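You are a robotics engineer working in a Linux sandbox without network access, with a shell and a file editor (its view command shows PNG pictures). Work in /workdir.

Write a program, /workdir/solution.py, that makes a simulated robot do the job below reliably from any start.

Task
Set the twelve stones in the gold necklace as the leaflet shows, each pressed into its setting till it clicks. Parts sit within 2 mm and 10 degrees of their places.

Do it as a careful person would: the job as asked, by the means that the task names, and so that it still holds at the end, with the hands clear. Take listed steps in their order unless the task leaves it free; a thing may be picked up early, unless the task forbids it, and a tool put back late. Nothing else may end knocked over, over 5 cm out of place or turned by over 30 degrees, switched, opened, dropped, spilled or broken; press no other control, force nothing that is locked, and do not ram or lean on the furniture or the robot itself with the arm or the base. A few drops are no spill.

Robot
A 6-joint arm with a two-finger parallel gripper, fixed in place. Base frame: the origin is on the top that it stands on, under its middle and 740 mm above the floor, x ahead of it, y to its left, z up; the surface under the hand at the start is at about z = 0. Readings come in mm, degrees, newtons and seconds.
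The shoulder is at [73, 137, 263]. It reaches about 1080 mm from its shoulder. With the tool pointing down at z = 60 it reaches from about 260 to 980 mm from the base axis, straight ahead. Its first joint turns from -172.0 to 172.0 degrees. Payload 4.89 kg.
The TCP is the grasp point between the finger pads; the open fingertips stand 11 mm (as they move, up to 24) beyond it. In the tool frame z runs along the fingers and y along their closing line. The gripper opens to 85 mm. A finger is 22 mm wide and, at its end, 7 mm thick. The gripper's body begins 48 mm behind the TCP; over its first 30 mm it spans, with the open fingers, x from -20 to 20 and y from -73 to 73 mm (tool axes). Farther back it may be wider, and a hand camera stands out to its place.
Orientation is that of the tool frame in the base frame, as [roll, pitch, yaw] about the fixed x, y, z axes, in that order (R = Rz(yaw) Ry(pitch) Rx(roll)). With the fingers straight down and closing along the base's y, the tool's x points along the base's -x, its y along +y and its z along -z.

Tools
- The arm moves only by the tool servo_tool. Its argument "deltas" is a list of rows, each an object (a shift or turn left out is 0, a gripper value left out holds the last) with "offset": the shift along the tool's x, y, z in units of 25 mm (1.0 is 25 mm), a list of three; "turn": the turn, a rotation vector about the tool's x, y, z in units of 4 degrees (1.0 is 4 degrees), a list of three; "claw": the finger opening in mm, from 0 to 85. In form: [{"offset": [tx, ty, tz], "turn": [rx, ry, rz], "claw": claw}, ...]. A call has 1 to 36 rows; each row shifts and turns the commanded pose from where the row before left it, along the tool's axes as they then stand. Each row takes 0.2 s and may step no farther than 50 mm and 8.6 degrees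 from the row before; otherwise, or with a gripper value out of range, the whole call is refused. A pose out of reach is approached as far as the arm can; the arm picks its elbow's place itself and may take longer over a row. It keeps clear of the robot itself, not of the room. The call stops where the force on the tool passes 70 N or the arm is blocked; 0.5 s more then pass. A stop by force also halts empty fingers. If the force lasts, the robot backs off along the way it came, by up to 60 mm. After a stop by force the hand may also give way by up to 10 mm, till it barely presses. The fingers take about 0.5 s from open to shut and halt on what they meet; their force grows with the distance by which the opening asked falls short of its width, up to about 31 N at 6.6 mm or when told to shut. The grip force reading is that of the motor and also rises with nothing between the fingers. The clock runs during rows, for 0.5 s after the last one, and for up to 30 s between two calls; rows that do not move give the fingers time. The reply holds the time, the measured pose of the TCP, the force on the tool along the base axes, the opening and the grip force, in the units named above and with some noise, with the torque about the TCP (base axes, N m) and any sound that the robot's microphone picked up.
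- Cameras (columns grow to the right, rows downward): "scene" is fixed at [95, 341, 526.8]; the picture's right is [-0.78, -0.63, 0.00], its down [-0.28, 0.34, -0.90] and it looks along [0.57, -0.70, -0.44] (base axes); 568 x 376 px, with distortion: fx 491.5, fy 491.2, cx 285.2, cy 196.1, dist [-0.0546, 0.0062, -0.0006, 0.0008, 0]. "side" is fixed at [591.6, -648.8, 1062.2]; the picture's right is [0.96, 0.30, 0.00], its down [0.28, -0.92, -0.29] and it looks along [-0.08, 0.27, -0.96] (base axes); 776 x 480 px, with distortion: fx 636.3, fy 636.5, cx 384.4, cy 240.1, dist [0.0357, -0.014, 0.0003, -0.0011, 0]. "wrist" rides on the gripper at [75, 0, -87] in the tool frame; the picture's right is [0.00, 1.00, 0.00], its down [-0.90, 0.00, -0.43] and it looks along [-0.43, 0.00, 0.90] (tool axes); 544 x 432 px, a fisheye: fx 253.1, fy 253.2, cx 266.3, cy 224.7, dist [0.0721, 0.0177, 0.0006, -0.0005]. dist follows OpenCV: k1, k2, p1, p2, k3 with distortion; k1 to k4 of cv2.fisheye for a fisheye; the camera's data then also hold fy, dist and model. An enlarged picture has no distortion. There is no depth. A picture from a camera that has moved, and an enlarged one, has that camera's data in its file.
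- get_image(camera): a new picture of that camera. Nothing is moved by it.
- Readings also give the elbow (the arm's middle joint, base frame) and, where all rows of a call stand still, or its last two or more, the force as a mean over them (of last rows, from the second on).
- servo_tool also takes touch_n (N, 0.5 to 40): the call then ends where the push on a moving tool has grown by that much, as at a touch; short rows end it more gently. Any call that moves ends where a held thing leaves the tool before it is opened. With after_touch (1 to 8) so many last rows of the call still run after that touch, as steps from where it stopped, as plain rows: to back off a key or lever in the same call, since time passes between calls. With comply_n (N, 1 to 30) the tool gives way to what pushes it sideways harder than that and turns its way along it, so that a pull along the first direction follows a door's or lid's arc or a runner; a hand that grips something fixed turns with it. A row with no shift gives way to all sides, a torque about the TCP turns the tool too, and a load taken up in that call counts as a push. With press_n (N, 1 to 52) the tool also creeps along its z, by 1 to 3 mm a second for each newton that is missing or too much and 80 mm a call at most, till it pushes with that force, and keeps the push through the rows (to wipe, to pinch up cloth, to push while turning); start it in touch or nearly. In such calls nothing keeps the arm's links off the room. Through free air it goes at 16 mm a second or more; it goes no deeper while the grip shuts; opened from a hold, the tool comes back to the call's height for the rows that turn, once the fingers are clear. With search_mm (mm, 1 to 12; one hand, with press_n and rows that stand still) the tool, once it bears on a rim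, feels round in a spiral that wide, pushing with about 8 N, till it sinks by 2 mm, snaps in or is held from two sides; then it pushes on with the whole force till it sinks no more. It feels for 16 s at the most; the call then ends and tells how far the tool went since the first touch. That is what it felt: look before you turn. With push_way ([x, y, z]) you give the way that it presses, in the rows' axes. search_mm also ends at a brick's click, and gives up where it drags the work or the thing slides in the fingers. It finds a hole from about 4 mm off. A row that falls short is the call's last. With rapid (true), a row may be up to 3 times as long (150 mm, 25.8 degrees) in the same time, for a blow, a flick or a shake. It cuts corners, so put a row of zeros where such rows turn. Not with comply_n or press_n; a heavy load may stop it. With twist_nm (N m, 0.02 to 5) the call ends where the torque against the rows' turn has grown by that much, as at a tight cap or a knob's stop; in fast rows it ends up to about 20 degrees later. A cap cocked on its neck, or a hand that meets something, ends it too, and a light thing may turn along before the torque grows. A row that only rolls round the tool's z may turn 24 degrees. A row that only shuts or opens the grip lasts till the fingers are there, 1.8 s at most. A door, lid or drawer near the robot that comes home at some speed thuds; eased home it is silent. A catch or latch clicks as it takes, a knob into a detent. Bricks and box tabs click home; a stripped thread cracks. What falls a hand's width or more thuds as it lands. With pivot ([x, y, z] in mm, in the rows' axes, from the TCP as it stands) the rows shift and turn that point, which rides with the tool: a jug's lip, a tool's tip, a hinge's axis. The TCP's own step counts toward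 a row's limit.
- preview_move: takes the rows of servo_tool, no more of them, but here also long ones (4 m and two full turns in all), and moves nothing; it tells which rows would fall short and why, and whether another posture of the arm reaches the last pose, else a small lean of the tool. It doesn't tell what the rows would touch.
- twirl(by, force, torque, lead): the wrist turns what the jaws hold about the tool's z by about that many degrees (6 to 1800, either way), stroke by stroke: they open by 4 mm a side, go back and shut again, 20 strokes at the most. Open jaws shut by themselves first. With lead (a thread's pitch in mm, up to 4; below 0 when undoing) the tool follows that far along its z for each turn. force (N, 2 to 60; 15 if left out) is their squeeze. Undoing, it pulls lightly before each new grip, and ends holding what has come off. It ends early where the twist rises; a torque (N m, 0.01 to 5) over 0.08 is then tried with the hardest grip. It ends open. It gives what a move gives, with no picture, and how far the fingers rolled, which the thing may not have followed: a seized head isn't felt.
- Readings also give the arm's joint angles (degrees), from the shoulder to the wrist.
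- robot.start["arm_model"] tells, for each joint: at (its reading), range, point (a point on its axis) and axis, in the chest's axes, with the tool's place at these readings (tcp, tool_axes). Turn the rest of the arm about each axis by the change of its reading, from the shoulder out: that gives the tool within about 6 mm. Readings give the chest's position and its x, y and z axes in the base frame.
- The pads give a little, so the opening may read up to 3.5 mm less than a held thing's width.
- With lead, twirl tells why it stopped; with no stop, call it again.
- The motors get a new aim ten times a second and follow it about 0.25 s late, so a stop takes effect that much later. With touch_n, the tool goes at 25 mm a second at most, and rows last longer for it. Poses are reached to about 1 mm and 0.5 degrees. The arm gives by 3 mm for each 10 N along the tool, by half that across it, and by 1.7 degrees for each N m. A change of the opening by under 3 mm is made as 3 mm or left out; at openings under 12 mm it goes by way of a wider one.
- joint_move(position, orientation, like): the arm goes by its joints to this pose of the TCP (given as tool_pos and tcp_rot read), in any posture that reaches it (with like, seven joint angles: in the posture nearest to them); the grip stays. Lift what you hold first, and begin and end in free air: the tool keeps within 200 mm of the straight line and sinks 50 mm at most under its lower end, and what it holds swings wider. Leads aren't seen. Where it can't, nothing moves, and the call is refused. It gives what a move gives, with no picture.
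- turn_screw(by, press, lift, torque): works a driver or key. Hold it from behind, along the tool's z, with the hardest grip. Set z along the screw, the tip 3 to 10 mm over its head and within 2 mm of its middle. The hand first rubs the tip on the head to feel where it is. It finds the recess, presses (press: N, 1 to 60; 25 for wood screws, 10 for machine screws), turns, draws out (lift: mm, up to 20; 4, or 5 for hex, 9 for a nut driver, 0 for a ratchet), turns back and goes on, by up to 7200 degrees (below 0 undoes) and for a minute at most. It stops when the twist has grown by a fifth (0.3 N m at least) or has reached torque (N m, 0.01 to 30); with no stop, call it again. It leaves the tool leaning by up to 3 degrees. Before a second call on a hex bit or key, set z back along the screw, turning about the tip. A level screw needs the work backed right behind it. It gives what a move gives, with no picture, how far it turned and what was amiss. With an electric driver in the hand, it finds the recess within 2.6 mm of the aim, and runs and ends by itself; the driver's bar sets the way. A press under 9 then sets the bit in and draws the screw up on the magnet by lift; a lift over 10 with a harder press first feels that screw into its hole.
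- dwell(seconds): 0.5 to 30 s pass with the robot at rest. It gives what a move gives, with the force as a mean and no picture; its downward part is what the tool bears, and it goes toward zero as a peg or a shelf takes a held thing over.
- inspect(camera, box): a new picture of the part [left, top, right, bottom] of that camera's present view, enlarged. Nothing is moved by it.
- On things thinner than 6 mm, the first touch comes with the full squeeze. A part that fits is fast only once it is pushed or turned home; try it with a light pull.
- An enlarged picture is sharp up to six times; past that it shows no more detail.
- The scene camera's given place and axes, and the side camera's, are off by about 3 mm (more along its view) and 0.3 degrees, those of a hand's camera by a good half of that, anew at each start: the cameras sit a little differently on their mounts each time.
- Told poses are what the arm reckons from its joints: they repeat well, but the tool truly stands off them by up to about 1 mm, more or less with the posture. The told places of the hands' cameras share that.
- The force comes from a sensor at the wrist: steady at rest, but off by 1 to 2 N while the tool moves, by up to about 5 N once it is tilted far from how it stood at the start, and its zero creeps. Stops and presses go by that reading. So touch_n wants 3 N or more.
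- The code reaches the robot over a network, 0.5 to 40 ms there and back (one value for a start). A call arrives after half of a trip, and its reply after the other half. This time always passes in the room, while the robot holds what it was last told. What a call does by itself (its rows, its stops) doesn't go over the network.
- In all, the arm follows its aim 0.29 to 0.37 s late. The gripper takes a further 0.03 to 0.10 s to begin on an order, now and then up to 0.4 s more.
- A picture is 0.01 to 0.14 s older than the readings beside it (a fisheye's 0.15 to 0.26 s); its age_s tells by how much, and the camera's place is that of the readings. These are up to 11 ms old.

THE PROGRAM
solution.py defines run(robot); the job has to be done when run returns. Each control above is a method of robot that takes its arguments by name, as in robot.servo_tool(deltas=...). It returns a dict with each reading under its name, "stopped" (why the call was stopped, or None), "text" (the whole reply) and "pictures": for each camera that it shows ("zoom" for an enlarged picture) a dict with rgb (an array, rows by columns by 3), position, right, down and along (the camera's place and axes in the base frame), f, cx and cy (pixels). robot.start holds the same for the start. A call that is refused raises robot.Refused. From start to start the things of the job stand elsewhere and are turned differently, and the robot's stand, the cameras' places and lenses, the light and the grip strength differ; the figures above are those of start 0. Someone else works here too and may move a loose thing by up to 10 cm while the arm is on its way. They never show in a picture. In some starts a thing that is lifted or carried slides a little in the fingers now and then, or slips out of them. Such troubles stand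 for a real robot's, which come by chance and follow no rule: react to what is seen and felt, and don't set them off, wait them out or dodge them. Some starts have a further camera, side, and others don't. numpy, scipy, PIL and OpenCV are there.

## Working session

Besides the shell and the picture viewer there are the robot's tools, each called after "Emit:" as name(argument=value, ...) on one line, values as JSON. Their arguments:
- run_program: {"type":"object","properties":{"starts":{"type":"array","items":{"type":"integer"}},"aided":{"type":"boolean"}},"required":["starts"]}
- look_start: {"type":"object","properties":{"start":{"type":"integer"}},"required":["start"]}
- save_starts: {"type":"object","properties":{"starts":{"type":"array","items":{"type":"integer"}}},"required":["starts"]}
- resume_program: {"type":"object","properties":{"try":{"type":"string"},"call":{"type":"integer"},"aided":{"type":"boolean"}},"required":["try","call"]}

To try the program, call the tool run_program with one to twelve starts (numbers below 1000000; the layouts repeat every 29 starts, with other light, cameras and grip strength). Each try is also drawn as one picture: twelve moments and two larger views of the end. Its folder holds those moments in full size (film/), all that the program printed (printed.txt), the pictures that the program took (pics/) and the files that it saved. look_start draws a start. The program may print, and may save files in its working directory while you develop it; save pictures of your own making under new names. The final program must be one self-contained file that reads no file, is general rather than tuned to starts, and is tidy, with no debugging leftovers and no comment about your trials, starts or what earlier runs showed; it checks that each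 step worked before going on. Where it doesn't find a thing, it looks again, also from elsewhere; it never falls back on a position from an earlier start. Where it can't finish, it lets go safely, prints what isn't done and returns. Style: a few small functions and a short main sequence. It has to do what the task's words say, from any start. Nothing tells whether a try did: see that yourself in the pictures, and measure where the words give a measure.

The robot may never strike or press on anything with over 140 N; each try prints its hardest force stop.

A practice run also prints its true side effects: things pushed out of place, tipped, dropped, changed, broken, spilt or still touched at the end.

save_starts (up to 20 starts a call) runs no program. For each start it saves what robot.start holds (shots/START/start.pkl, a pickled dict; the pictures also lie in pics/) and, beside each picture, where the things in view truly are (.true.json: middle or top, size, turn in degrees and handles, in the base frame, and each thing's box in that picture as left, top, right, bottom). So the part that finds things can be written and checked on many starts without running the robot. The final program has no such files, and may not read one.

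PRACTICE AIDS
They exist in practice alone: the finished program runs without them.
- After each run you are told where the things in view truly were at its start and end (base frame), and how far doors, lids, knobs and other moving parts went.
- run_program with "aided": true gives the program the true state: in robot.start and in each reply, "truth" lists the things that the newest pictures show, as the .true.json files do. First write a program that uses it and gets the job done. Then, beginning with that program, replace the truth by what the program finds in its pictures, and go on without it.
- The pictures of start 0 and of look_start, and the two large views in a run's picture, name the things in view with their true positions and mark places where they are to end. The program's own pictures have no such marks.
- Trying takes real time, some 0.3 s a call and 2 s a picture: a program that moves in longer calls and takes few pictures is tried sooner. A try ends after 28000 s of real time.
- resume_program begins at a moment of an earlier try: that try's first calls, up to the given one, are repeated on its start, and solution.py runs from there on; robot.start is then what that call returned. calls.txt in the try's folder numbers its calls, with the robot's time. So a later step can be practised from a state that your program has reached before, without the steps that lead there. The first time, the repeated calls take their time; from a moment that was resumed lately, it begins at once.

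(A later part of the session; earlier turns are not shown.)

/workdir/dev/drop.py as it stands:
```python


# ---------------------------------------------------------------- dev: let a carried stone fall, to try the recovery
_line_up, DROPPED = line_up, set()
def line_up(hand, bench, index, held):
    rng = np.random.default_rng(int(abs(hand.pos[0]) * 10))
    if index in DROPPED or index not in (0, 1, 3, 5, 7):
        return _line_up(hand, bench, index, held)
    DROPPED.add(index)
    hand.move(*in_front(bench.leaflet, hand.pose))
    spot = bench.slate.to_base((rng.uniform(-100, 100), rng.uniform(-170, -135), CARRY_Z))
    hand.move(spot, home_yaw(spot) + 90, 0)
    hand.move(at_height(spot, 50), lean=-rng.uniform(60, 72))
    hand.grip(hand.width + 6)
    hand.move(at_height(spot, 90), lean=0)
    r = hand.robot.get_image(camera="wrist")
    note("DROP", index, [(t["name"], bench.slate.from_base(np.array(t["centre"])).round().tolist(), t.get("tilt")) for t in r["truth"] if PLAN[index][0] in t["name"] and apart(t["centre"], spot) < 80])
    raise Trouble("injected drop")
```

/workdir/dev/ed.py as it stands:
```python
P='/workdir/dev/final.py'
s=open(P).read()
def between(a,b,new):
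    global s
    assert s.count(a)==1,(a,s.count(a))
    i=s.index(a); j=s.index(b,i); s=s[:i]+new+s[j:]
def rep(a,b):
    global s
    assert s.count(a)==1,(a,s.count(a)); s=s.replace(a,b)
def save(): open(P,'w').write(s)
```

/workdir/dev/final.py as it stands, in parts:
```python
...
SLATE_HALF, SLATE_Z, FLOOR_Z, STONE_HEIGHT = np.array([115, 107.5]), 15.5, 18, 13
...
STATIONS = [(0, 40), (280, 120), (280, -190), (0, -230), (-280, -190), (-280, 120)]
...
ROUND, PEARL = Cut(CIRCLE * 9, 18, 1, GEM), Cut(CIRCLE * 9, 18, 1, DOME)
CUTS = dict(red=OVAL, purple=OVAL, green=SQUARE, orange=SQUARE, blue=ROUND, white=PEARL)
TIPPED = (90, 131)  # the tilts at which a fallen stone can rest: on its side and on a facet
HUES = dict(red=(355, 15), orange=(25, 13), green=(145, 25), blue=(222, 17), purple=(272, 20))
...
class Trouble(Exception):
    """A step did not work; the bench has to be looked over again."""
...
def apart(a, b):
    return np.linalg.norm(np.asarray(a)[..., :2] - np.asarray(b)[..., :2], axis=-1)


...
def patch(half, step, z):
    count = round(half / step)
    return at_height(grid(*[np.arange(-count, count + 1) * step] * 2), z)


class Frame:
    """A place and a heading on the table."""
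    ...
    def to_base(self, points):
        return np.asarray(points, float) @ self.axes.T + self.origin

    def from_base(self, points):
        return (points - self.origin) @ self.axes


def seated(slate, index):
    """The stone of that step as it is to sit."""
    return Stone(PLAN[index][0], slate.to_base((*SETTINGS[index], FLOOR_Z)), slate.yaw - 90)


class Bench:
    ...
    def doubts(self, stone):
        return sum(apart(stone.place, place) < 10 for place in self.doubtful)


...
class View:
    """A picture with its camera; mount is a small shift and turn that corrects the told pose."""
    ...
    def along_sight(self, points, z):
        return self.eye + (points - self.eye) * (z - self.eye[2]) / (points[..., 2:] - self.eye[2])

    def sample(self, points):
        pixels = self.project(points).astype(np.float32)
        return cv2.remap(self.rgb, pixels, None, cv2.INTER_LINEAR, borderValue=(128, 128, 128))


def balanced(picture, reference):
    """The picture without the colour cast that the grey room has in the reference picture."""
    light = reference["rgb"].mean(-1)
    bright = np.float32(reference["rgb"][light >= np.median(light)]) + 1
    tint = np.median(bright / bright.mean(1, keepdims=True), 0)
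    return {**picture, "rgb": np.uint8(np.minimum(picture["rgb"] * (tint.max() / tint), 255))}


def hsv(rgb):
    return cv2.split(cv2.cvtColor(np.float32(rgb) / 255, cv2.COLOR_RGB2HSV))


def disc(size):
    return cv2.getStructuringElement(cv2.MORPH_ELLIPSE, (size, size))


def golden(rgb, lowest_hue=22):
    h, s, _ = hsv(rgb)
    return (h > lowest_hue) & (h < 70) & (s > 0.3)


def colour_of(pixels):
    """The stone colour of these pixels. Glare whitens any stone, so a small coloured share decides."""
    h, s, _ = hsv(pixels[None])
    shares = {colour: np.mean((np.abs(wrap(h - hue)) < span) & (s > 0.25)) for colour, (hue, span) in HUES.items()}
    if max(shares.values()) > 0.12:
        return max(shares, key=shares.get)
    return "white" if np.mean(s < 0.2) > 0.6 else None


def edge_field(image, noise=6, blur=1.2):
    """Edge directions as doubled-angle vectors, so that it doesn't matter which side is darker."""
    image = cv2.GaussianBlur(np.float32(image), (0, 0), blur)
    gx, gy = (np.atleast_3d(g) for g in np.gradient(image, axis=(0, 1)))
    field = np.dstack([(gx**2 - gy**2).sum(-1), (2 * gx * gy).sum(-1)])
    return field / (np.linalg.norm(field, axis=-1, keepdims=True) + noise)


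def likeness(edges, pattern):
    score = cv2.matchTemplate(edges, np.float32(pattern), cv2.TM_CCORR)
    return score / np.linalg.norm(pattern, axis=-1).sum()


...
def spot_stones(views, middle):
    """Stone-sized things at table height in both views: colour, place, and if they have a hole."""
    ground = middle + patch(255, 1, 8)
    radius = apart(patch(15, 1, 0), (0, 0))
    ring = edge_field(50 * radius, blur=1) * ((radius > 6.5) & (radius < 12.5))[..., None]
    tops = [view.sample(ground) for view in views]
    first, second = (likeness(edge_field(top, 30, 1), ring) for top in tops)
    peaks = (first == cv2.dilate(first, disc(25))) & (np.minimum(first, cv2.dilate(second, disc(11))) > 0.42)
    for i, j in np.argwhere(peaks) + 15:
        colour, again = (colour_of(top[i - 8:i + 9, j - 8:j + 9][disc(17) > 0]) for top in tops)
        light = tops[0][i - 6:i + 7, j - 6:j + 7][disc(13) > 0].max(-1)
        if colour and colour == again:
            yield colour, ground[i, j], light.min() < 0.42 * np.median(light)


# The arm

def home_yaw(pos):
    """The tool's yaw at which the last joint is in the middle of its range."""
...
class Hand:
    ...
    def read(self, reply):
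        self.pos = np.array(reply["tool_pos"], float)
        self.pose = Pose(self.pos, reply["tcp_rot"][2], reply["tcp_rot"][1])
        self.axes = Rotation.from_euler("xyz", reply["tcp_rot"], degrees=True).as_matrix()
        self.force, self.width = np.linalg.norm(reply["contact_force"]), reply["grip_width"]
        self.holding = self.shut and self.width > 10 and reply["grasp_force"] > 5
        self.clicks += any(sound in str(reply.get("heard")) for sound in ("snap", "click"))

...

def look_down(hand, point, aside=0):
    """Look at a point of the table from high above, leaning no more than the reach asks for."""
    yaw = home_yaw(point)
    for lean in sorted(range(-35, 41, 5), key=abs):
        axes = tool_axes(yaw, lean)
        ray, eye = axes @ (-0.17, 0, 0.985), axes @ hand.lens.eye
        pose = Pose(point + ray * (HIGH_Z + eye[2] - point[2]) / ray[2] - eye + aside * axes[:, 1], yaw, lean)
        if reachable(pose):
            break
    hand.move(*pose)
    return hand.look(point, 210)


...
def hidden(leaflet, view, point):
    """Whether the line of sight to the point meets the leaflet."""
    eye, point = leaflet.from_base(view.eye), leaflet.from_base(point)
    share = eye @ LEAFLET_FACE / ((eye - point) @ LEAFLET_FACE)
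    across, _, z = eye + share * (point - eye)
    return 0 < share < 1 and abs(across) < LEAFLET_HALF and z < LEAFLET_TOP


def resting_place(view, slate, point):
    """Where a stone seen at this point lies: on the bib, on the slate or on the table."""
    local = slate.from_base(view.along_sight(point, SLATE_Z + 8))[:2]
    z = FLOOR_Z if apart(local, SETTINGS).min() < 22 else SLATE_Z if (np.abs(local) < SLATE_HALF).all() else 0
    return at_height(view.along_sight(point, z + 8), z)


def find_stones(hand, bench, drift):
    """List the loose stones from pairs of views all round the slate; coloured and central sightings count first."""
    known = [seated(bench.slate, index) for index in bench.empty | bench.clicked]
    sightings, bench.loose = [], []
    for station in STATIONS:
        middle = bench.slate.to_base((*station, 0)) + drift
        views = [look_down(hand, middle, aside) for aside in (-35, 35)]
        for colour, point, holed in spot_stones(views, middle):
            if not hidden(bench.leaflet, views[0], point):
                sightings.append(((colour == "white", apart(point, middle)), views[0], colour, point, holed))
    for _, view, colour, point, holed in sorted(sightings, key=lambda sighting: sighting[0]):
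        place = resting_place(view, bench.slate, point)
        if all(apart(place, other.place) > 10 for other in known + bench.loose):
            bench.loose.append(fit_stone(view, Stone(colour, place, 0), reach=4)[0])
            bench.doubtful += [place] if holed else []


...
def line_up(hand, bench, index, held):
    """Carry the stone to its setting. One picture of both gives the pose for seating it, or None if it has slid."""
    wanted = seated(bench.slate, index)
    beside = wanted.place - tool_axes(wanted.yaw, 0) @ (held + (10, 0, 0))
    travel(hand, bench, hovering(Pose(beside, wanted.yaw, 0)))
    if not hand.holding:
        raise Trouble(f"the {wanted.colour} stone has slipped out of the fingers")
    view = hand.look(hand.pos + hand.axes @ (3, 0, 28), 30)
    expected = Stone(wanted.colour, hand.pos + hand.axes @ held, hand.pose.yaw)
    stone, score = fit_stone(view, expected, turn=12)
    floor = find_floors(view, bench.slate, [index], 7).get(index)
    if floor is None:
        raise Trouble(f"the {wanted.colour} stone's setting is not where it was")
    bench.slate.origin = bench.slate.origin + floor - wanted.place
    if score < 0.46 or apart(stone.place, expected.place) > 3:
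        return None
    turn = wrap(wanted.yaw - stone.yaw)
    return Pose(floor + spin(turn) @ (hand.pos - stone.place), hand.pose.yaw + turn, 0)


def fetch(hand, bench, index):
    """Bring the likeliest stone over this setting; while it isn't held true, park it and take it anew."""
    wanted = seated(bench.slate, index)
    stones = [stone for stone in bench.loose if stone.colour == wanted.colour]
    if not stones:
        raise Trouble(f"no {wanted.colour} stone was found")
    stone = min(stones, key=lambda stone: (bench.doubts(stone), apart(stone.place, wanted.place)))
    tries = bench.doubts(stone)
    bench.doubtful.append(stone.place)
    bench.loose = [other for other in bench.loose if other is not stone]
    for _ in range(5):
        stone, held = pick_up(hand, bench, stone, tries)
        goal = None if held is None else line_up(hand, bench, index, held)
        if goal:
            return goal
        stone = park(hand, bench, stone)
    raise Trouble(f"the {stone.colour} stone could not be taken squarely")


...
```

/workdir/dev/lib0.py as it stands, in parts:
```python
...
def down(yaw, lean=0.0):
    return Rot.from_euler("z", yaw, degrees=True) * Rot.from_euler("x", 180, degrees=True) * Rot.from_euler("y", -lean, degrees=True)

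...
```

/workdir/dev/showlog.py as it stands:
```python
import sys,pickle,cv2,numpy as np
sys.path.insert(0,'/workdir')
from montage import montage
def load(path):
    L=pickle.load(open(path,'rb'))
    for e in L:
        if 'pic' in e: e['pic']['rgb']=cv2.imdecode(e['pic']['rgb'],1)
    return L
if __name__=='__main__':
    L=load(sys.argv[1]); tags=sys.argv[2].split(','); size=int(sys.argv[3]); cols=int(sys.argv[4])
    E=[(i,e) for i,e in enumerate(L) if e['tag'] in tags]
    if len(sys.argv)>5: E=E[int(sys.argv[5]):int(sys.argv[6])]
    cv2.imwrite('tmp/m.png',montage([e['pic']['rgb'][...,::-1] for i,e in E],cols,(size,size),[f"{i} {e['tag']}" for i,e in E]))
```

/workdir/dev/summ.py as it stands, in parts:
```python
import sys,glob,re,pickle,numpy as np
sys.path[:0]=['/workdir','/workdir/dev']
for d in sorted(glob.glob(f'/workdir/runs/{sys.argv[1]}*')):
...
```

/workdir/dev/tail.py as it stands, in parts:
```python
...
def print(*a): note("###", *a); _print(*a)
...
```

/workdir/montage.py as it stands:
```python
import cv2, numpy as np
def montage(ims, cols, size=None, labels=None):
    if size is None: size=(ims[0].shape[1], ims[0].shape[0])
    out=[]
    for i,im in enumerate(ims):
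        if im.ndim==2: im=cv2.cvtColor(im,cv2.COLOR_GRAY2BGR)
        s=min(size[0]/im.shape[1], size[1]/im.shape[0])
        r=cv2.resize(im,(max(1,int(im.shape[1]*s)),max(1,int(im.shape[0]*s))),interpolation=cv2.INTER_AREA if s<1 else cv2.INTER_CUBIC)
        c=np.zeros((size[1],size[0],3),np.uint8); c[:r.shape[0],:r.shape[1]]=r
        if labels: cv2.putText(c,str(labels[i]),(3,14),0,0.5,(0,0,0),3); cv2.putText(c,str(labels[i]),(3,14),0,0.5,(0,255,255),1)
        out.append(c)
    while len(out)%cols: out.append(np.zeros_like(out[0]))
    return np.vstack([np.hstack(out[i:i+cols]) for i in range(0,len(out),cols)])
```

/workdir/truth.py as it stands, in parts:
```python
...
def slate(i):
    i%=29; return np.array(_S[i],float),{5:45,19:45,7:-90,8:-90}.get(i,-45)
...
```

Emit:
run_program(starts=[87,88,89], aided=true)

```text
start 87: the program ran to its end; ended at 1089 s after 639 calls; force stops 0; side effects: none; picture: runs/019_start87/film.png
truly, at the start (base frame, mm): white pearl button middle [463.0, -201.0, 6.0], turned 47.0 degrees; square green stone middle [338.0, -232.0, 6.0], turned -45.0 degrees; round blue stone middle [635.0, -584.0, 6.0], turned -158.0 degrees; oval red stone middle [472.0, -252.0, 6.0], turned 61.0 degrees; round blue stone middle [815.0, -542.0, 6.0], turned 75.0 degrees; square green stone middle [818.0, -424.0, 6.0], turned 11.0 degrees; white pearl button middle [745.0, -441.0, 6.0], turned -149.0 degrees; white pearl button middle [536.0, -456.0, 6.0], turned 31.0 degrees; oval purple stone middle [471.0, -417.0, 6.0], turned 121.0 degrees; square orange stone middle [359.0, -285.0, 6.0], turned -120.0 degrees; oval purple stone middle [373.0, -339.0, 6.0], turned 147.0 degrees; white pearl button middle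 [486.0, -467.0, 6.0], turned -126.0 degrees; setting slate middle [636.0, -325.0, 10.0], turned -45.0 degrees; teal crystal drop middle [291.0, -101.0, 19.0], turned 135.0 degrees; necklace leaflet middle [765.0, -97.0, 133.0], turned -37.0 degrees; white pearl bead middle [328.0, -62.0, 8.0], turned 123.0 degrees
truly, at the end (base frame, mm): white pearl button middle [656.0, -410.0, 24.0], turned 121.0 degrees; square green stone middle [590.0, -276.0, 24.0], turned 45.0 degrees; round blue stone middle [592.0, -314.0, 24.0], turned -131.0 degrees; oval red stone middle [612.0, -347.0, 24.0], turned -44.0 degrees; round blue stone middle [645.0, -367.0, 24.0], turned 40.0 degrees; square green stone middle [684.0, -370.0, 24.0], turned 45.0 degrees; white pearl button middle [719.0, -353.0, 24.0], turned -149.0 degrees; white pearl button middle [607.0, -240.0, 24.0], turned 32.0 degrees; oval purple stone middle [560.0, -342.0, 24.0], turned 136.0 degrees; square orange stone middle [583.0, -376.0, 24.0], turned 135.0 degrees; oval purple stone middle [617.0, -399.0, 24.0], turned 135.0 degrees; white pearl button middle [549.0, -303.0, 24.0], turned -72.0 degrees; setting slate middle [636.0, -323.0, 10.0], turned -45.0 degrees; necklace leaflet middle [765.0, -97.0, 133.0], turned -37.0 degrees
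With 0 stones set: injected drop
With 1 stones set: the blue stone was not gripped well
With 1 stones set: injected drop
With 3 stones set: injected drop
With 5 stones set: injected drop
With 7 stones set: injected drop
All twelve stones are set.

start 88: the program ran to its end; ended at 775 s after 554 calls; force stops 0; side effects: none; picture: runs/019_start88/film.png
truly, at the start (base frame, mm): white pearl button middle [450.0, -207.0, 6.0], turned -168.0 degrees; square green stone middle [358.0, -94.0, 6.0], turned -141.0 degrees; round blue stone middle [775.0, -388.0, 6.0], turned 42.0 degrees; oval red stone middle [501.0, -119.0, 6.0], turned 130.0 degrees; round blue stone middle [738.0, -504.0, 6.0], turned 159.0 degrees; square green stone middle [735.0, -406.0, 6.0], turned 125.0 degrees; white pearl button middle [853.0, -542.0, 6.0], turned 162.0 degrees; white pearl button middle [487.0, -439.0, 6.0], turned -167.0 degrees; oval purple stone middle [554.0, -90.0, 6.0], turned -72.0 degrees; square orange stone middle [444.0, -363.0, 6.0], turned 99.0 degrees; oval purple stone middle [487.0, -170.0, 6.0], turned 166.0 degrees; white pearl button middle [660.0, -443.0, 6.0], turned -15.0 degrees; gold spacer bead middle [397.0, 81.0, 5.0], turned 17.0 degrees; white pearl bead middle [361.0, 118.0, 8.0], turned -173.0 degrees; blue barrel bead middle [366.0, 46.0, 10.0], turned 79.0 degrees; sun catcher leaflet middle [349.0, 363.0, 133.0], turned -45.0 degrees
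truly, at the end (base frame, mm): 
With 0 stones set: injected drop
With 0 stones set: the red stone is not where it was
With 0 stones set: no red stone was found
With 0 stones set: no red stone was found
With 0 stones set: no red stone was found
With 0 stones set: no red stone was found
With 0 stones set: no red stone was found
With 0 stones set: no red stone was found
With 0 stones set: no red stone was found
With 0 stones set: no red stone was found
With 0 stones set: no red stone was found
With 0 stones set: no red stone was found
With 0 stones set: no red stone was found
With 0 stones set: no red stone was found
With 0 stones set: no red stone was found
Not done: red, blue, blue, green, green, white, white, orange, purple, purple, white, white

start 89: the program ran to its end; ended at 948 s after 655 calls; force stops 0; side effects: none; picture: runs/019_start89/film.png
truly, at the start (base frame, mm): white pearl button middle [474.0, -40.0, 6.0], turned -69.0 degrees; square green stone middle [798.0, -427.0, 6.0], turned -9.0 degrees; round blue stone middle [738.0, -445.0, 6.0], turned 98.0 degrees; oval red stone middle [478.0, -178.0, 6.0], turned -176.0 degrees; round blue stone middle [672.0, -532.0, 6.0], turned 126.0 degrees; square green stone middle [532.0, -485.0, 6.0], turned -84.0 degrees; white pearl button middle [766.0, -519.0, 6.0], turned -167.0 degrees; white pearl button middle [836.0, -383.0, 6.0], turned 81.0 degrees; oval purple stone middle [464.0, -375.0, 6.0], turned 164.0 degrees; square orange stone middle [412.0, -178.0, 6.0], turned 101.0 degrees; oval purple stone middle [385.0, -247.0, 6.0], turned -150.0 degrees; white pearl button middle [444.0, -460.0, 6.0], turned 42.0 degrees; setting slate middle [636.0, -325.0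, 10.0], turned -45.0 degrees; necklace leaflet middle [840.0, -170.0, 133.0], turned -50.0 degrees; blue barrel bead middle [366.0, -25.0, 10.0], turned 79.0 degrees; teal crystal drop middle [291.0, -101.0, 19.0], turned 135.0 degrees
truly, at the end (base frame, mm): white pearl button middle [474.0, -40.0, 6.0], turned -69.0 degrees; square green stone middle [590.0, -277.0, 24.0], turned -45.0 degrees; round blue stone middle [645.0, -369.0, 24.0], turned 100.0 degrees; oval red stone middle [612.0, -349.0, 24.0], turned 136.0 degrees; round blue stone middle [592.0, -316.0, 24.0], turned 180.0 degrees; square green stone middle [612.0, -528.0, 6.0], turned -118.0 degrees; white pearl button middle [766.0, -519.0, 6.0], turned -167.0 degrees; white pearl button middle [836.0, -383.0, 6.0], turned 81.0 degrees; oval purple stone middle [464.0, -375.0, 6.0], turned 164.0 degrees; square orange stone middle [412.0, -178.0, 6.0], turned 101.0 degrees; oval purple stone middle [385.0, -247.0, 6.0], turned -150.0 degrees; white pearl button middle [444.0, -460.0, 6.0], turned 42.0 degrees; gold spacer bead middle [397.0, 10.0, 5.0], turned 17.0 degrees; blue barrel bead middle [366.0, -25.0, 10.0], turned 79.0 degrees; white pearl bead middle [361.0, 47.0, 8.0], turned -173.0 degrees; white pearl bead middle [328.0, -62.0, 8.0], turned 123.0 degrees
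With 0 stones set: injected drop
With 1 stones set: the blue stone is not where it was
With 1 stones set: injected drop
With 3 stones set: injected drop
With 4 stones set: no green stone was found
With 4 stones set: no green stone was found
With 4 stones set: no green stone was found
With 4 stones set: no green stone was found
With 4 stones set: no green stone was found
With 4 stones set: no green stone was found
With 4 stones set: no green stone was found
With 4 stones set: no green stone was found
With 4 stones set: no green stone was found
With 4 stones set: no green stone was found
With 4 stones set: no green stone was found
Not done: green, white, white, orange, purple, purple, white, white
```

```bash
cd /workdir && for n in 87 88 89; do echo == $n; grep -E "^DROP|^PARK|EXAMINE.*tilt', (90|131)|###" runs/019_start$n/dev.txt | uniq | head -24 | cut -c1-150; done; grep -A6 -m2 "PLAN_GRASP ('red'" runs/019_start88/dev.txt | tail -3 | cut -c1-150;  grep "FIT examine" runs/019_start88/dev.txt; grep -B12 -m1 "not gripped well" runs/019_start87/dev.txt | cut -c1-150; python3 - <<'EOF'
import sys; sys.path[:0]=['/workdir','/workdir/dev']
import cv2,numpy as np
from showlog import load
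from montage import montage
from final import *
ims=[];lab=[]
for n in (87,88,89):
    L=load(f'runs/019_start{n}/log.pkl')
    for i,e in enumerate(L):
        T=[t for t in e['truth'] or [] if t.get('tilt',0)>20 and ('stone' in t['name'] or 'button' in t['name'])]
        if e['tag']=='pick_up' and T: ims.append(e['pic']['rgb'][...,::-1]); lab.append(f"{n} {i} {T[0]['tilt']}")
    if n>87:
        k=0
        for i,e in enumerate(L):
            T=[t for t in e['truth'] or [] if t.get('tilt',0)>150 and ('stone' in t['name'] or 'button' in t['name'])]
            if e['tag']=='look_down' and T and k<4:
                k+=1; ims.append(View(e['pic'],e['mount']).sample(np.array(T[0]['centre'])+patch(30,0.3,0))[...,::-1]); lab.append(f"{n} {i} survey {T[0]['tilt']}")
cv2.imwrite('tmp/m.png',montage(ims[:24],6,(200,200),lab[:24]))
EOF
```

```text
== 87
DROP 0 [('oval red stone', [55.0, -202.0, 7.0], 90)]
### With 0 stones set: injected drop
EXAMINE ('red', 'tilt', 90, 122) cpu 3.8
PARK ('red', 90) cpu 0.0
### With 1 stones set: the blue stone was not gripped well
DROP 1 [('round blue stone', [-3.0, -177.0, 6.0], 0)]
### With 1 stones set: injected drop
PARK ('blue', 0) cpu 0.0
DROP 3 [('square green stone', [6.0, -160.0, 9.0], 90)]
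### With 3 stones set: injected drop
EXAMINE ('green', 'tilt', 90, 191) cpu 2.8
PARK ('green', 90) cpu 0.0
DROP 5 [('white pearl button', [13.0, -203.0, 9.0], 90), ('white pearl button', [23.0, -162.0, 6.0], 0), ('white pearl button', [-10.0, -210.0, 6.0], 
### With 5 stones set: injected drop
DROP 7 [('square orange stone', [-109.0, -141.0, 8.0], 135)]
### With 7 stones set: injected drop
EXAMINE ('orange', 'tilt', 131, -97) cpu 2.9
PARK ('orange', 131) cpu 0.0
EXAMINE ('orange', 'tilt', 90, 65) cpu 2.7
PARK ('orange', 90) cpu 0.0
EXAMINE ('white', 'tilt', 90, -42) cpu 2.8
PARK ('white', 90) cpu 0.0
### All twelve stones are set.
== 88
DROP 0 [('oval red stone', [53.0, -215.0, 7.0], 131)]
### With 0 stones set: injected drop
EXAMINE ('red', 'tilt', 131, -98) cpu 3.6
PARK ('red', 131) cpu 0.0
### With 0 stones set: the red stone is not where it was
### With 0 stones set: no red stone was found
### Not done: red, blue, blue, green, green, white, white, orange, purple, purple, white, white
== 89
DROP 0 [('oval red stone', [-43.0, -194.0, 6.0], 0)]
### With 0 stones set: injected drop
### With 1 stones set: the blue stone is not where it was
DROP 1 [('round blue stone', [10.0, -191.0, 6.0], 0)]
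### With 1 stones set: injected drop
DROP 3 [('square green stone', [124.0, -161.0, 6.0], 180)]
### With 3 stones set: injected drop
### With 4 stones set: no green stone was found
### Not done: green, white, white, orange, purple, purple, white, white
   lift<pick_up<fetch t 70.2 [ 502.2 -119.1   34.8] -140 0 F [-0.3, 0.1, -0.1] w 14.8 37.0   
   lift<pick_up<fetch t 71.5 [ 502.2 -119.4   68.1] -140 0 F [-0.2, -0.2, -0.1] w 14.8 36.4   
   line_up<fetch<set_stone t 72.7 [ 502.2 -119.4   68. ] -140 0 F [-0.3, -0.3, -0.2] w 14.8 36.6   
FIT examine red [1.4 0. ] -4 0.73 True 0
FIT examine red [0.8 2.2] -12 0.51 True 0
FIT examine red [1.8 1.8] 0 0.4 False 90
FIT examine red [-0.6  0.8] -180 0.67 True 131
FIT examine red [ 9.4 -7.6] 88 0.13 False 0
FIT examine red [ 9. -1.] 174 0.25 False 90
FIT examine red [10.  -6.6] -152 0.21 True 131
   insert<set_stone t 208.7 [ 609.3 -345.    66.3] -134 1 F [0.1, -0.5, -1.4] w 23.2 0.0   
SET_STONE 0 cpu 4.9
PLAN_GRASP ('blue', array([ 181.7, -185.6,    0. ]), 'turn', 0, 'lean', 0, True, 'room', 76.3) cpu 0.0
   grip<approach<pick_up t 210.0 [ 609.3 -345.    66.3] -134 1 F [0.1, -0.3, -1.6] w 28.4 0.2   
   travel<approach<pick_up t 212.5 [ 633.3 -585.7   67.8] -135 0 F [0.4, -0.7, -0.9] w 28.4 0.1   
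   pic 41 pick_up 
FIT examine blue [0.6 0.6] 0 0.8 True 0
EXAMINE ('blue', 'tilt', 0, 0) cpu 0.0
PLAN_GRASP ('blue', array([ 181.7, -184.8,    0. ]), 'turn', 0, 'lean', 0, True, 'room', 75.6) cpu 0.0
   travel<approach<pick_up t 213.9 [ 635.4 -585.    67.8] -135 0 F [0.3, -1.0, -0.8] w 28.4 0.1   
   pick_up<fetch<set_stone t 216.8 [ 635.4 -585.1   28.8] -135 0 F [-0.1, -0.5, 0.1] w 28.4 0.0   
   grip<pick_up<fetch t 218.1 [ 635.3 -585.1   28.8] -135 0 F [-0.1, -0.4, -0.1] w 0.0 31.6   
### With 1 stones set: the blue stone was not gripped well
```

View /workdir/tmp/m.png

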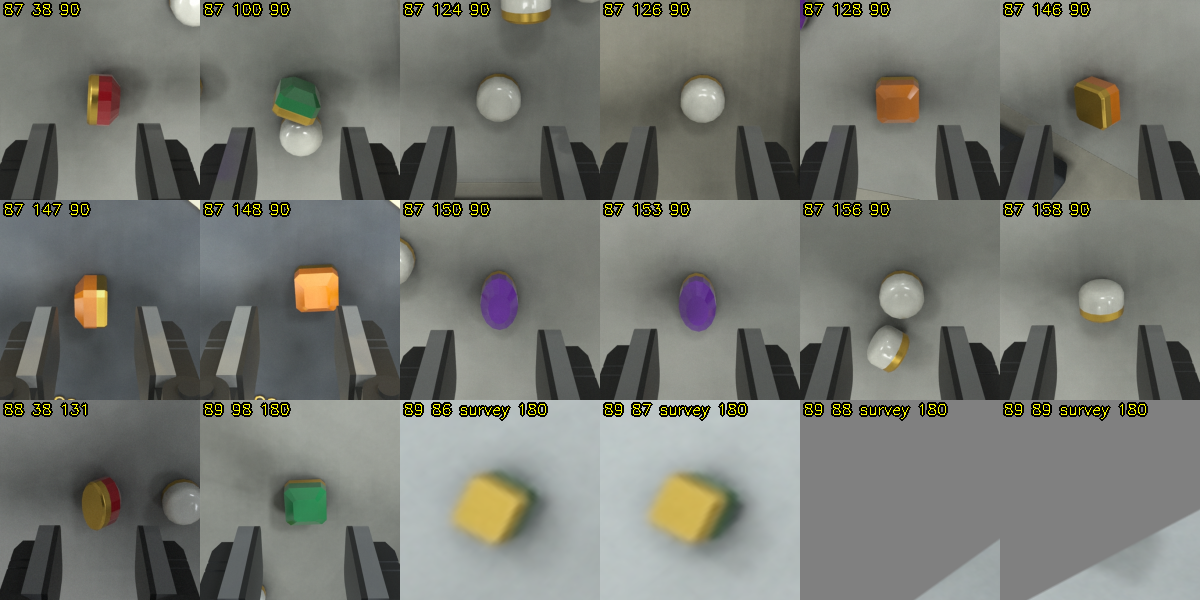

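```bash
cd /workdir && grep -A26 "^EXAMINE ('red', 'tilt', 131" runs/019_start88/dev.txt | cut -c1-170; python3 - <<'EOF'
import sys; sys.path[:0]=['/workdir','/workdir/dev']
import cv2,numpy as np
from showlog import load
from montage import montage
from final import *
L=load(f'runs/019_start88/log.pkl'); sl=Frame(637,-255,-45)
last=None
for i,e in enumerate(L[:70]):
    for t in e['truth'] or []:
        if 'red' in t['name']:
            s=(sl.from_base(np.array(t['centre'])).round().tolist(),t.get('tilt'))
            if s!=last: print(i,e['tag'],s); last=s
cv2.imwrite('tmp/m.png',montage([L[i]['pic']['rgb'][...,::-1] for i in (39,40,41)],3,(400,400),['39','40','41']))
EOF
```

```text
EXAMINE ('red', 'tilt', 131, -98) cpu 3.6
PLAN_GRASP ('red', array([  53.9, -215.1,    0. ]), 'turn', 127, 'lean', 0, False, 'room', 17.0) cpu 0.0
   grip<approach<pick_up t 143.3 [ 522.9 -445.3   67.9] -98 0 F [-0.6, -0.2, -0.2] w 33.2 0.0   
   travel<approach<pick_up t 151.1 [ 522.7 -445.4   67.8] 7 0 F [0.0, 0.3, -0.1] w 33.2 0.0   
   travel<approach<pick_up t 152.5 [ 522.8 -445.4   67.7] -8 0 F [-0.4, 0.2, -0.4] w 33.2 0.0   
   pick_up<fetch<set_stone t 155.1 [ 522.  -444.5   28.3] -8 0 F [-0.1, 0.0, 0.7] w 33.2 0.1   
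   grip<pick_up<fetch t 156.3 [ 522.  -444.5   28.3] -8 0 F [0.1, -0.3, 0.5] w 22.8 36.5   
   lift<pick_up<fetch t 158.1 [ 521.9 -444.5   36.2] -8 0 F [-0.2, -0.2, -0.1] w 22.8 36.3   
   lift<pick_up<fetch t 159.3 [ 521.4 -444.3   68.1] -8 0 F [-0.4, 0.1, -0.7] w 22.8 36.6   
   travel<put_down<park t 164.9 [ 653.8 -226.1   68.8] 154 45 F [2.6, 1.1, 0.0] w 22.8 37.2   
   travel<put_down<park t 166.2 [ 651.6 -225.8   68. ] 154 45 F [2.4, 0.7, 0.4] w 22.8 36.4   
   put_down<park<fetch t 169.1 [ 652.1 -225.9   41.2] 154 45 F [2.1, 1.3, 0.9] w 22.8 36.6 stopped in row 12: the force on the tool changed by as much   
   grip<put_down<park t 170.3 [ 652.1 -225.9   41.2] 154 45 F [2.7, 1.2, 0.8] w 33.2 0.0   
   put_down<park<fetch t 171.5 [ 652.2 -225.9   68.1] 154 45 F [1.8, 0.8, -0.5] w 33.2 0.0   
PARK ('red', 131) cpu 0.0
PLAN_GRASP ('red', array([ 0. , 35. , 15.5]), 'turn', 20, 'lean', 0, True, 'room', 2.8) cpu 0.0
   grip<approach<pick_up t 172.7 [ 652.2 -225.9   68. ] 154 45 F [2.2, 1.4, -0.8] w 25.2 0.0   
   travel<approach<pick_up t 176.5 [ 662.  -230.4   68. ] -115 0 F [-0.2, -0.1, -0.7] w 25.2 0.0   
   pic 39 pick_up 
FIT examine red [ 9.4 -7.6] 88 0.13 False 0
FIT examine red [ 9. -1.] 174 0.25 False 90
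FIT examine red [10.  -6.6] -152 0.21 True 131
### With 0 stones set: the red stone is not where it was
   withdraw t 181.5 [ 662.  -230.4   68. ] -115 0 F [-0.5, -0.3, -0.4] w 25.2 0.0   
   withdraw t 183.9 [ 636.7 -255.3  310.3] -135 0 F [-0.6, 0.4, 0.0] w 25.2 0.1   
   grip<withdraw t 185.3 [ 636.7 -255.2  310.2] -135 0 F [-0.3, -0.1, -0.3] w 85.2 0.0   
   measure_slate<look_over t 186.5 [ 647.3 -246.   310.2] -135 0 F [-0.2, -0.2, -0.1] w 85.2 0.0   
0 guess_slate ([-192.0, 0.0, 6.0], 0)
21 line_up ([52.0, -216.0, 7.0], 131)
```

View /workdir/tmp/m.png

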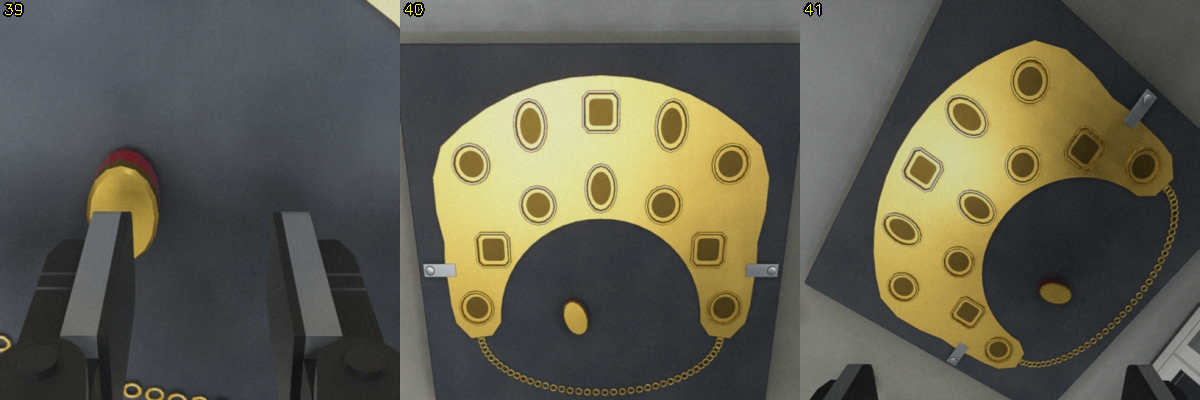

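```bash
cd /workdir/dev && cat > e19.py <<'EOF'
from ed import *
rep("TIPPED = (90, 131)  # the tilts at which a fallen stone can rest: on its side and on a facet",
    "TIPPED = (90, 133, 180)  # how a fallen stone can rest: on its side, on a facet and on its top")
rep("blue=ROUND, white=PEARL)","blue=ROUND, white=PEARL, gold=ROUND)")
rep('''    return "white" if np.mean(s < 0.2) > 0.6 else None''','''    return "white" if np.mean(s < 0.2) > 0.6 else "gold" if golden(pixels[None]).mean() > 0.6 else None''')
rep('''        if all(apart(place, other.place) > 10 for other in known + bench.loose):
''','''        on_bib = colour == "gold" and place[2] == FLOOR_Z
        if not on_bib and all(apart(place, other.place) > 10 for other in known + bench.loose):
''')
rep("bench.doubtful += [place] if holed else []",'bench.doubtful += [place] if holed or colour == "gold" else []')
between('''    wanted = seated(bench.slate, index)
    stones = [''','''    for _ in range(5):''','''    stone, tries = choose(bench, seated(bench.slate, index))
''')
rep('''def fetch(hand, bench, index):''','''def choose(bench, wanted):
    """The likeliest loose stone, and how often it was in doubt. A gold thing may be a stone lying upside down."""
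    stones = [stone for stone in bench.loose if stone.colour in (wanted.colour, "gold")]
    if not stones:
        raise Trouble(f"no {wanted.colour} stone was found")
    stone = min(stones, key=lambda stone: (bench.doubts(stone), apart(stone.place, wanted.place)))
    tries = bench.doubts(stone)
    bench.doubtful.append(stone.place)
    bench.loose = [other for other in bench.loose if other is not stone]
    return stone._replace(colour=wanted.colour), tries


def fetch(hand, bench, index):''')
save()
EOF
python3 e19.py && cd .. && cat > dev/t_gold.py <<'EOF'
import sys,glob,pickle,re; sys.path[:0]=['/workdir','/workdir/dev']
import final; from final import *; from showlog import load
from multiprocessing import Pool
def one(f):
    L=load(f); ref={'rgb':cv2.imread(f[:-7]+'pics/000_wrist.png')[...,::-1]}
    T=open(f[:-7]+'dev.txt').read()
    m=re.search(r"MEASURE_SLATE \(True, \(array\(\[ *(\S+) *, +(\S+) *\]\), (?:np.float64\()?([-\d.]+)",T); slate=Frame(*map(float,m.groups()))
    m=re.search(r"FIND_LEAFLET \(array\(\[ *(\S+) *, +(\S+) *\]\), (?:np.float64\()?([-\d.]+)",T); u,v,a=map(float,m.groups()); leaf=Frame(*slate.to_base((u,v,0))[:2],slate.yaw+a)
    E=[e for e in L if e['tag']=='look_down' and 'find_stones' in e['stack']]
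    E=E[-12:] if '019' in f else E[:12]; out=[]
    for k,st in enumerate(STATIONS):
        mid=slate.to_base((*st,0)); views=[View(balanced(e['pic'],ref),e['mount']) for e in E[2*k:2*k+2]]
        for c,p,h in spot_stones(views,mid):
            pl=resting_place(views[0],slate,p)
            if c=='gold' and not hidden(leaf,views[0],p) and pl[2]!=FLOOR_Z: out.append(slate.from_base(pl).round().tolist())
    return f[5:16],out
with Pool(2) as p:
    for o in p.imap(one,sorted(glob.glob('runs/01[569]*/log.pkl'))): print(o)
EOF
python3 dev/t_gold.py
```

```text
('015_start70', [[-406.0, 67.0, 0.0]])
('015_start71', [[-405.0, 68.0, 0.0]])
('015_start72', [[-406.0, 68.0, 0.0]])
('015_start73', [[-405.0, 68.0, 0.0]])
('015_start74', [[-406.0, 69.0, 0.0]])
('015_start75', [[-406.0, 69.0, 0.0]])
('015_start76', [[-405.0, 68.0, 0.0]])
('015_start77', [[-407.0, 68.0, 0.0]])
('015_start78', [[-405.0, 68.0, 0.0]])
('015_start79', [[-405.0, 70.0, 0.0]])
('016_start63', [[-405.0, 68.0, 0.0]])
('016_start65', [[-405.0, 68.0, 0.0]])
('016_start80', [[-406.0, 69.0, 0.0]])
('016_start81', [[-405.0, 69.0, 0.0]])
('016_start82', [[-405.0, 68.0, 0.0]])
('016_start83', [[-406.0, 67.0, 0.0]])
('016_start84', [[-405.0, 70.0, 0.0]])
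('016_start85', [[-406.0, 68.0, 0.0]])
('016_start86', [[-405.0, 69.0, 0.0]])
('019_start87', [[-106.0, -141.0, 0.0], [-405.0, 70.0, 0.0]])
('019_start88', [[-406.0, 66.0, 0.0]])
('019_start89', [[127.0, -162.0, 0.0], [128.0, -160.0, 0.0], [-405.0, 70.0, 0.0]])
```

```bash
cd /workdir && cat > dev/t_gold2.py <<'EOF'
import sys,glob,pickle,re; sys.path[:0]=['/workdir','/workdir/dev']
import final; from final import *; from showlog import load; from montage import montage
f='runs/019_start88/log.pkl'; L=load(f); ref={'rgb':cv2.imread(f[:-7]+'pics/000_wrist.png')[...,::-1]}; sl=Frame(637,-255,-45)
E=[e for e in L if e['tag']=='look_down' and 'find_stones' in e['stack']][24:]
c=sl.to_base((-16,43,23)); ims=[]
radius = apart(patch(15, 1, 0), (0, 0)); ring = edge_field(50 * radius, blur=1) * ((radius > 6.5) & (radius < 12.5))[..., None]
for e in E[0:48:12]+E[1:48:12]:
    v=View(balanced(e['pic'],ref),e['mount']); top=v.sample(v.along_sight(c,8)+patch(25,1,0)); sc=likeness(edge_field(top,30,1),ring); i,j=np.array(np.unravel_index(sc.argmax(),sc.shape))+15
    px=top[i-8:i+9,j-8:j+9][disc(17)>0]; print(sc.max().round(2),i,j,colour_of(px),golden(px[None]).mean().round(2),np.percentile(hsv(px[None])[0],[5,25,50,75]).round())
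EOF
python3 dev/t_gold2.py; grep FIND_STONES runs/019_start88/dev.txt | tail -1 | cut -c1-700
```

```text
0.04 35 15 white 0.0 [197. 210. 216. 223.]
0.04 35 16 white 0.0 [206. 218. 223. 231.]
0.05 35 18 white 0.0 [207. 213. 218. 220.]
0.04 35 15 white 0.0 [197. 206. 214. 220.]
0.04 35 15 white 0.0 [194. 210. 220. 228.]
0.03 34 15 white 0.0 [190. 210. 220. 228.]
0.04 31 15 white 0.0 [207. 214. 220. 227.]
0.05 35 15 white 0.0 [144. 210. 220. 228.]
FIND_STONES [('orange', -58, -213, 0, 0), ('blue', 250, -102, 0, 0), ('green', -310, -85, 0, 0), ('purple', -176, 58, 0, 5), ('blue', 192, 5, 0, 0), ('blue', -406, 17, 0, 15), ('green', 177, -35, 0, 4), ('purple', -166, -46, 0, 0), ('blue', -465, -35, 0, 5), ('purple', -515, -85, 0, 1), ('purple', -516, 19, 0, 5), ('white', 26, -236, 0, 0), ('white', 151, -114, 0, 0), ('white', -460, 65, 0, 13), ('white', -462, -85, 0, 11), ('white', -405, -32, 0, 15), ('white', -164, -98, 0, 0), ('white', 358, -48, 0, 0), ('white', -520, -33, 0, 6)] cpu 4.7
```

```bash
cd /workdir && sed -i 's/(-16,43,23)/(16,43,23)/' dev/t_gold2.py && python3 dev/t_gold2.py; grep -A14 "^EXAMINE ('red', 'tilt', 90" runs/019_start87/dev.txt | grep put_down | cut -c1-130;  grep -A3 "^PARK" runs/019_start87/dev.txt | grep -c . ; grep -A8 "^PARK" runs/019_start87/dev.txt | grep -E "PARK|FIT ex" | cut -c1-100
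```

```text
0.63 25 24 gold 1.0 [42. 43. 43. 44.]
0.65 25 24 None 0.02 [42. 53. 55. 56.]
0.7 25 24 gold 1.0 [38. 43. 44. 44.]
0.65 25 24 gold 1.0 [42. 43. 43. 44.]
0.64 25 24 None 0.55 [49. 54. 56. 57.]
0.65 24 23 white 0.0 [30. 36. 40. 45.]
0.69 25 24 gold 0.96 [44. 53. 55. 56.]
0.63 24 24 white 0.01 [30. 37. 42. 45.]
   travel<put_down<park t 161.3 [ 650.6 -297.3   68.5] 155 45 F [-0.3, -1.1, 0.7] w 21.9 42.7   
   put_down<park<fetch t 164.8 [ 649.8 -297.3   40.8] 155 45 F [1.0, -0.5, 1.5] w 21.9 42.9 stopped in row 12: the force on the to
   grip<put_down<park t 166.1 [ 649.8 -297.4   40.7] 155 45 F [1.3, -0.6, 0.8] w 32.1 0.0   
   put_down<park<fetch t 167.4 [ 649.6 -296.9   68.1] 155 45 F [0.3, -0.7, 0.9] w 32.1 0.0   
29
PARK ('red', 90) cpu 0.0
FIT examine red [-4.6 -1. ] 26 0.84 True 0
PARK ('blue', 0) cpu 0.0
FIT examine blue [0.  0.2] 0 0.8 True 0
PARK ('green', 90) cpu 0.0
FIT examine green [-7.8  3.2] -1 0.75 True 0
PARK ('orange', 131) cpu 0.0
FIT examine orange [ 3.8 -3.4] -1 0.28 False 0
FIT examine orange [ 2.6 -1.8] 0 0.79 True 90
FIT examine orange [ 2.6 -1.2] 32 0.45 True 131
PARK ('orange', 90) cpu 0.0
FIT examine orange [-8.8 -1. ] 5 0.82 True 0
PARK ('white', 90) cpu 0.0
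FIT examine white [-10.    0.2] 0 0.88 True 0
```

```bash
cd /workdir/dev && cat > e20.py <<'EOF'
from ed import *
between('''        colour, again = (''','''

# The arm''','''        colours = [colour_of(top[i - 8:i + 9, j - 8:j + 9][disc(17) > 0]) for top in tops]
        colour = "gold" if "gold" in colours else colours[0] if colours[0] == colours[1] else None
        light = tops[0][i - 6:i + 7, j - 6:j + 7][disc(13) > 0].max(-1)
        if colour:
            yield colour, ground[i, j], light.min() < 0.42 * np.median(light)
''')
rep('''sightings.append(((colour == "white", apart(point, middle)), views[0]''','''sightings.append(((colour not in HUES, apart(point, middle)), views[0]''')
save()
EOF
python3 e20.py && cat final.py tail.py drop.py > ../solution.py; cd ..; sed -i 's/01\[569\]/01[59]/' dev/t_gold.py; python3 dev/t_gold.py
```

```text
('015_start70', [[-406.0, 67.0, 0.0]])
('015_start71', [[-405.0, 68.0, 0.0]])
('015_start72', [[-406.0, 68.0, 0.0]])
('015_start73', [[-405.0, 68.0, 0.0]])
('015_start74', [[-406.0, 69.0, 0.0]])
('015_start75', [[-406.0, 69.0, 0.0]])
('015_start76', [[-405.0, 68.0, 0.0]])
('015_start77', [[-407.0, 68.0, 0.0]])
('015_start78', [[-405.0, 68.0, 0.0]])
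('015_start79', [[-405.0, 70.0, 0.0]])
('019_start87', [[-106.0, -141.0, 0.0], [-405.0, 70.0, 0.0]])
('019_start88', [[16.0, 41.0, 16.0], [-406.0, 66.0, 0.0]])
('019_start89', [[127.0, -162.0, 0.0], [125.0, -162.0, 0.0], [128.0, -160.0, 0.0], [-405.0, 70.0, 0.0]])
```

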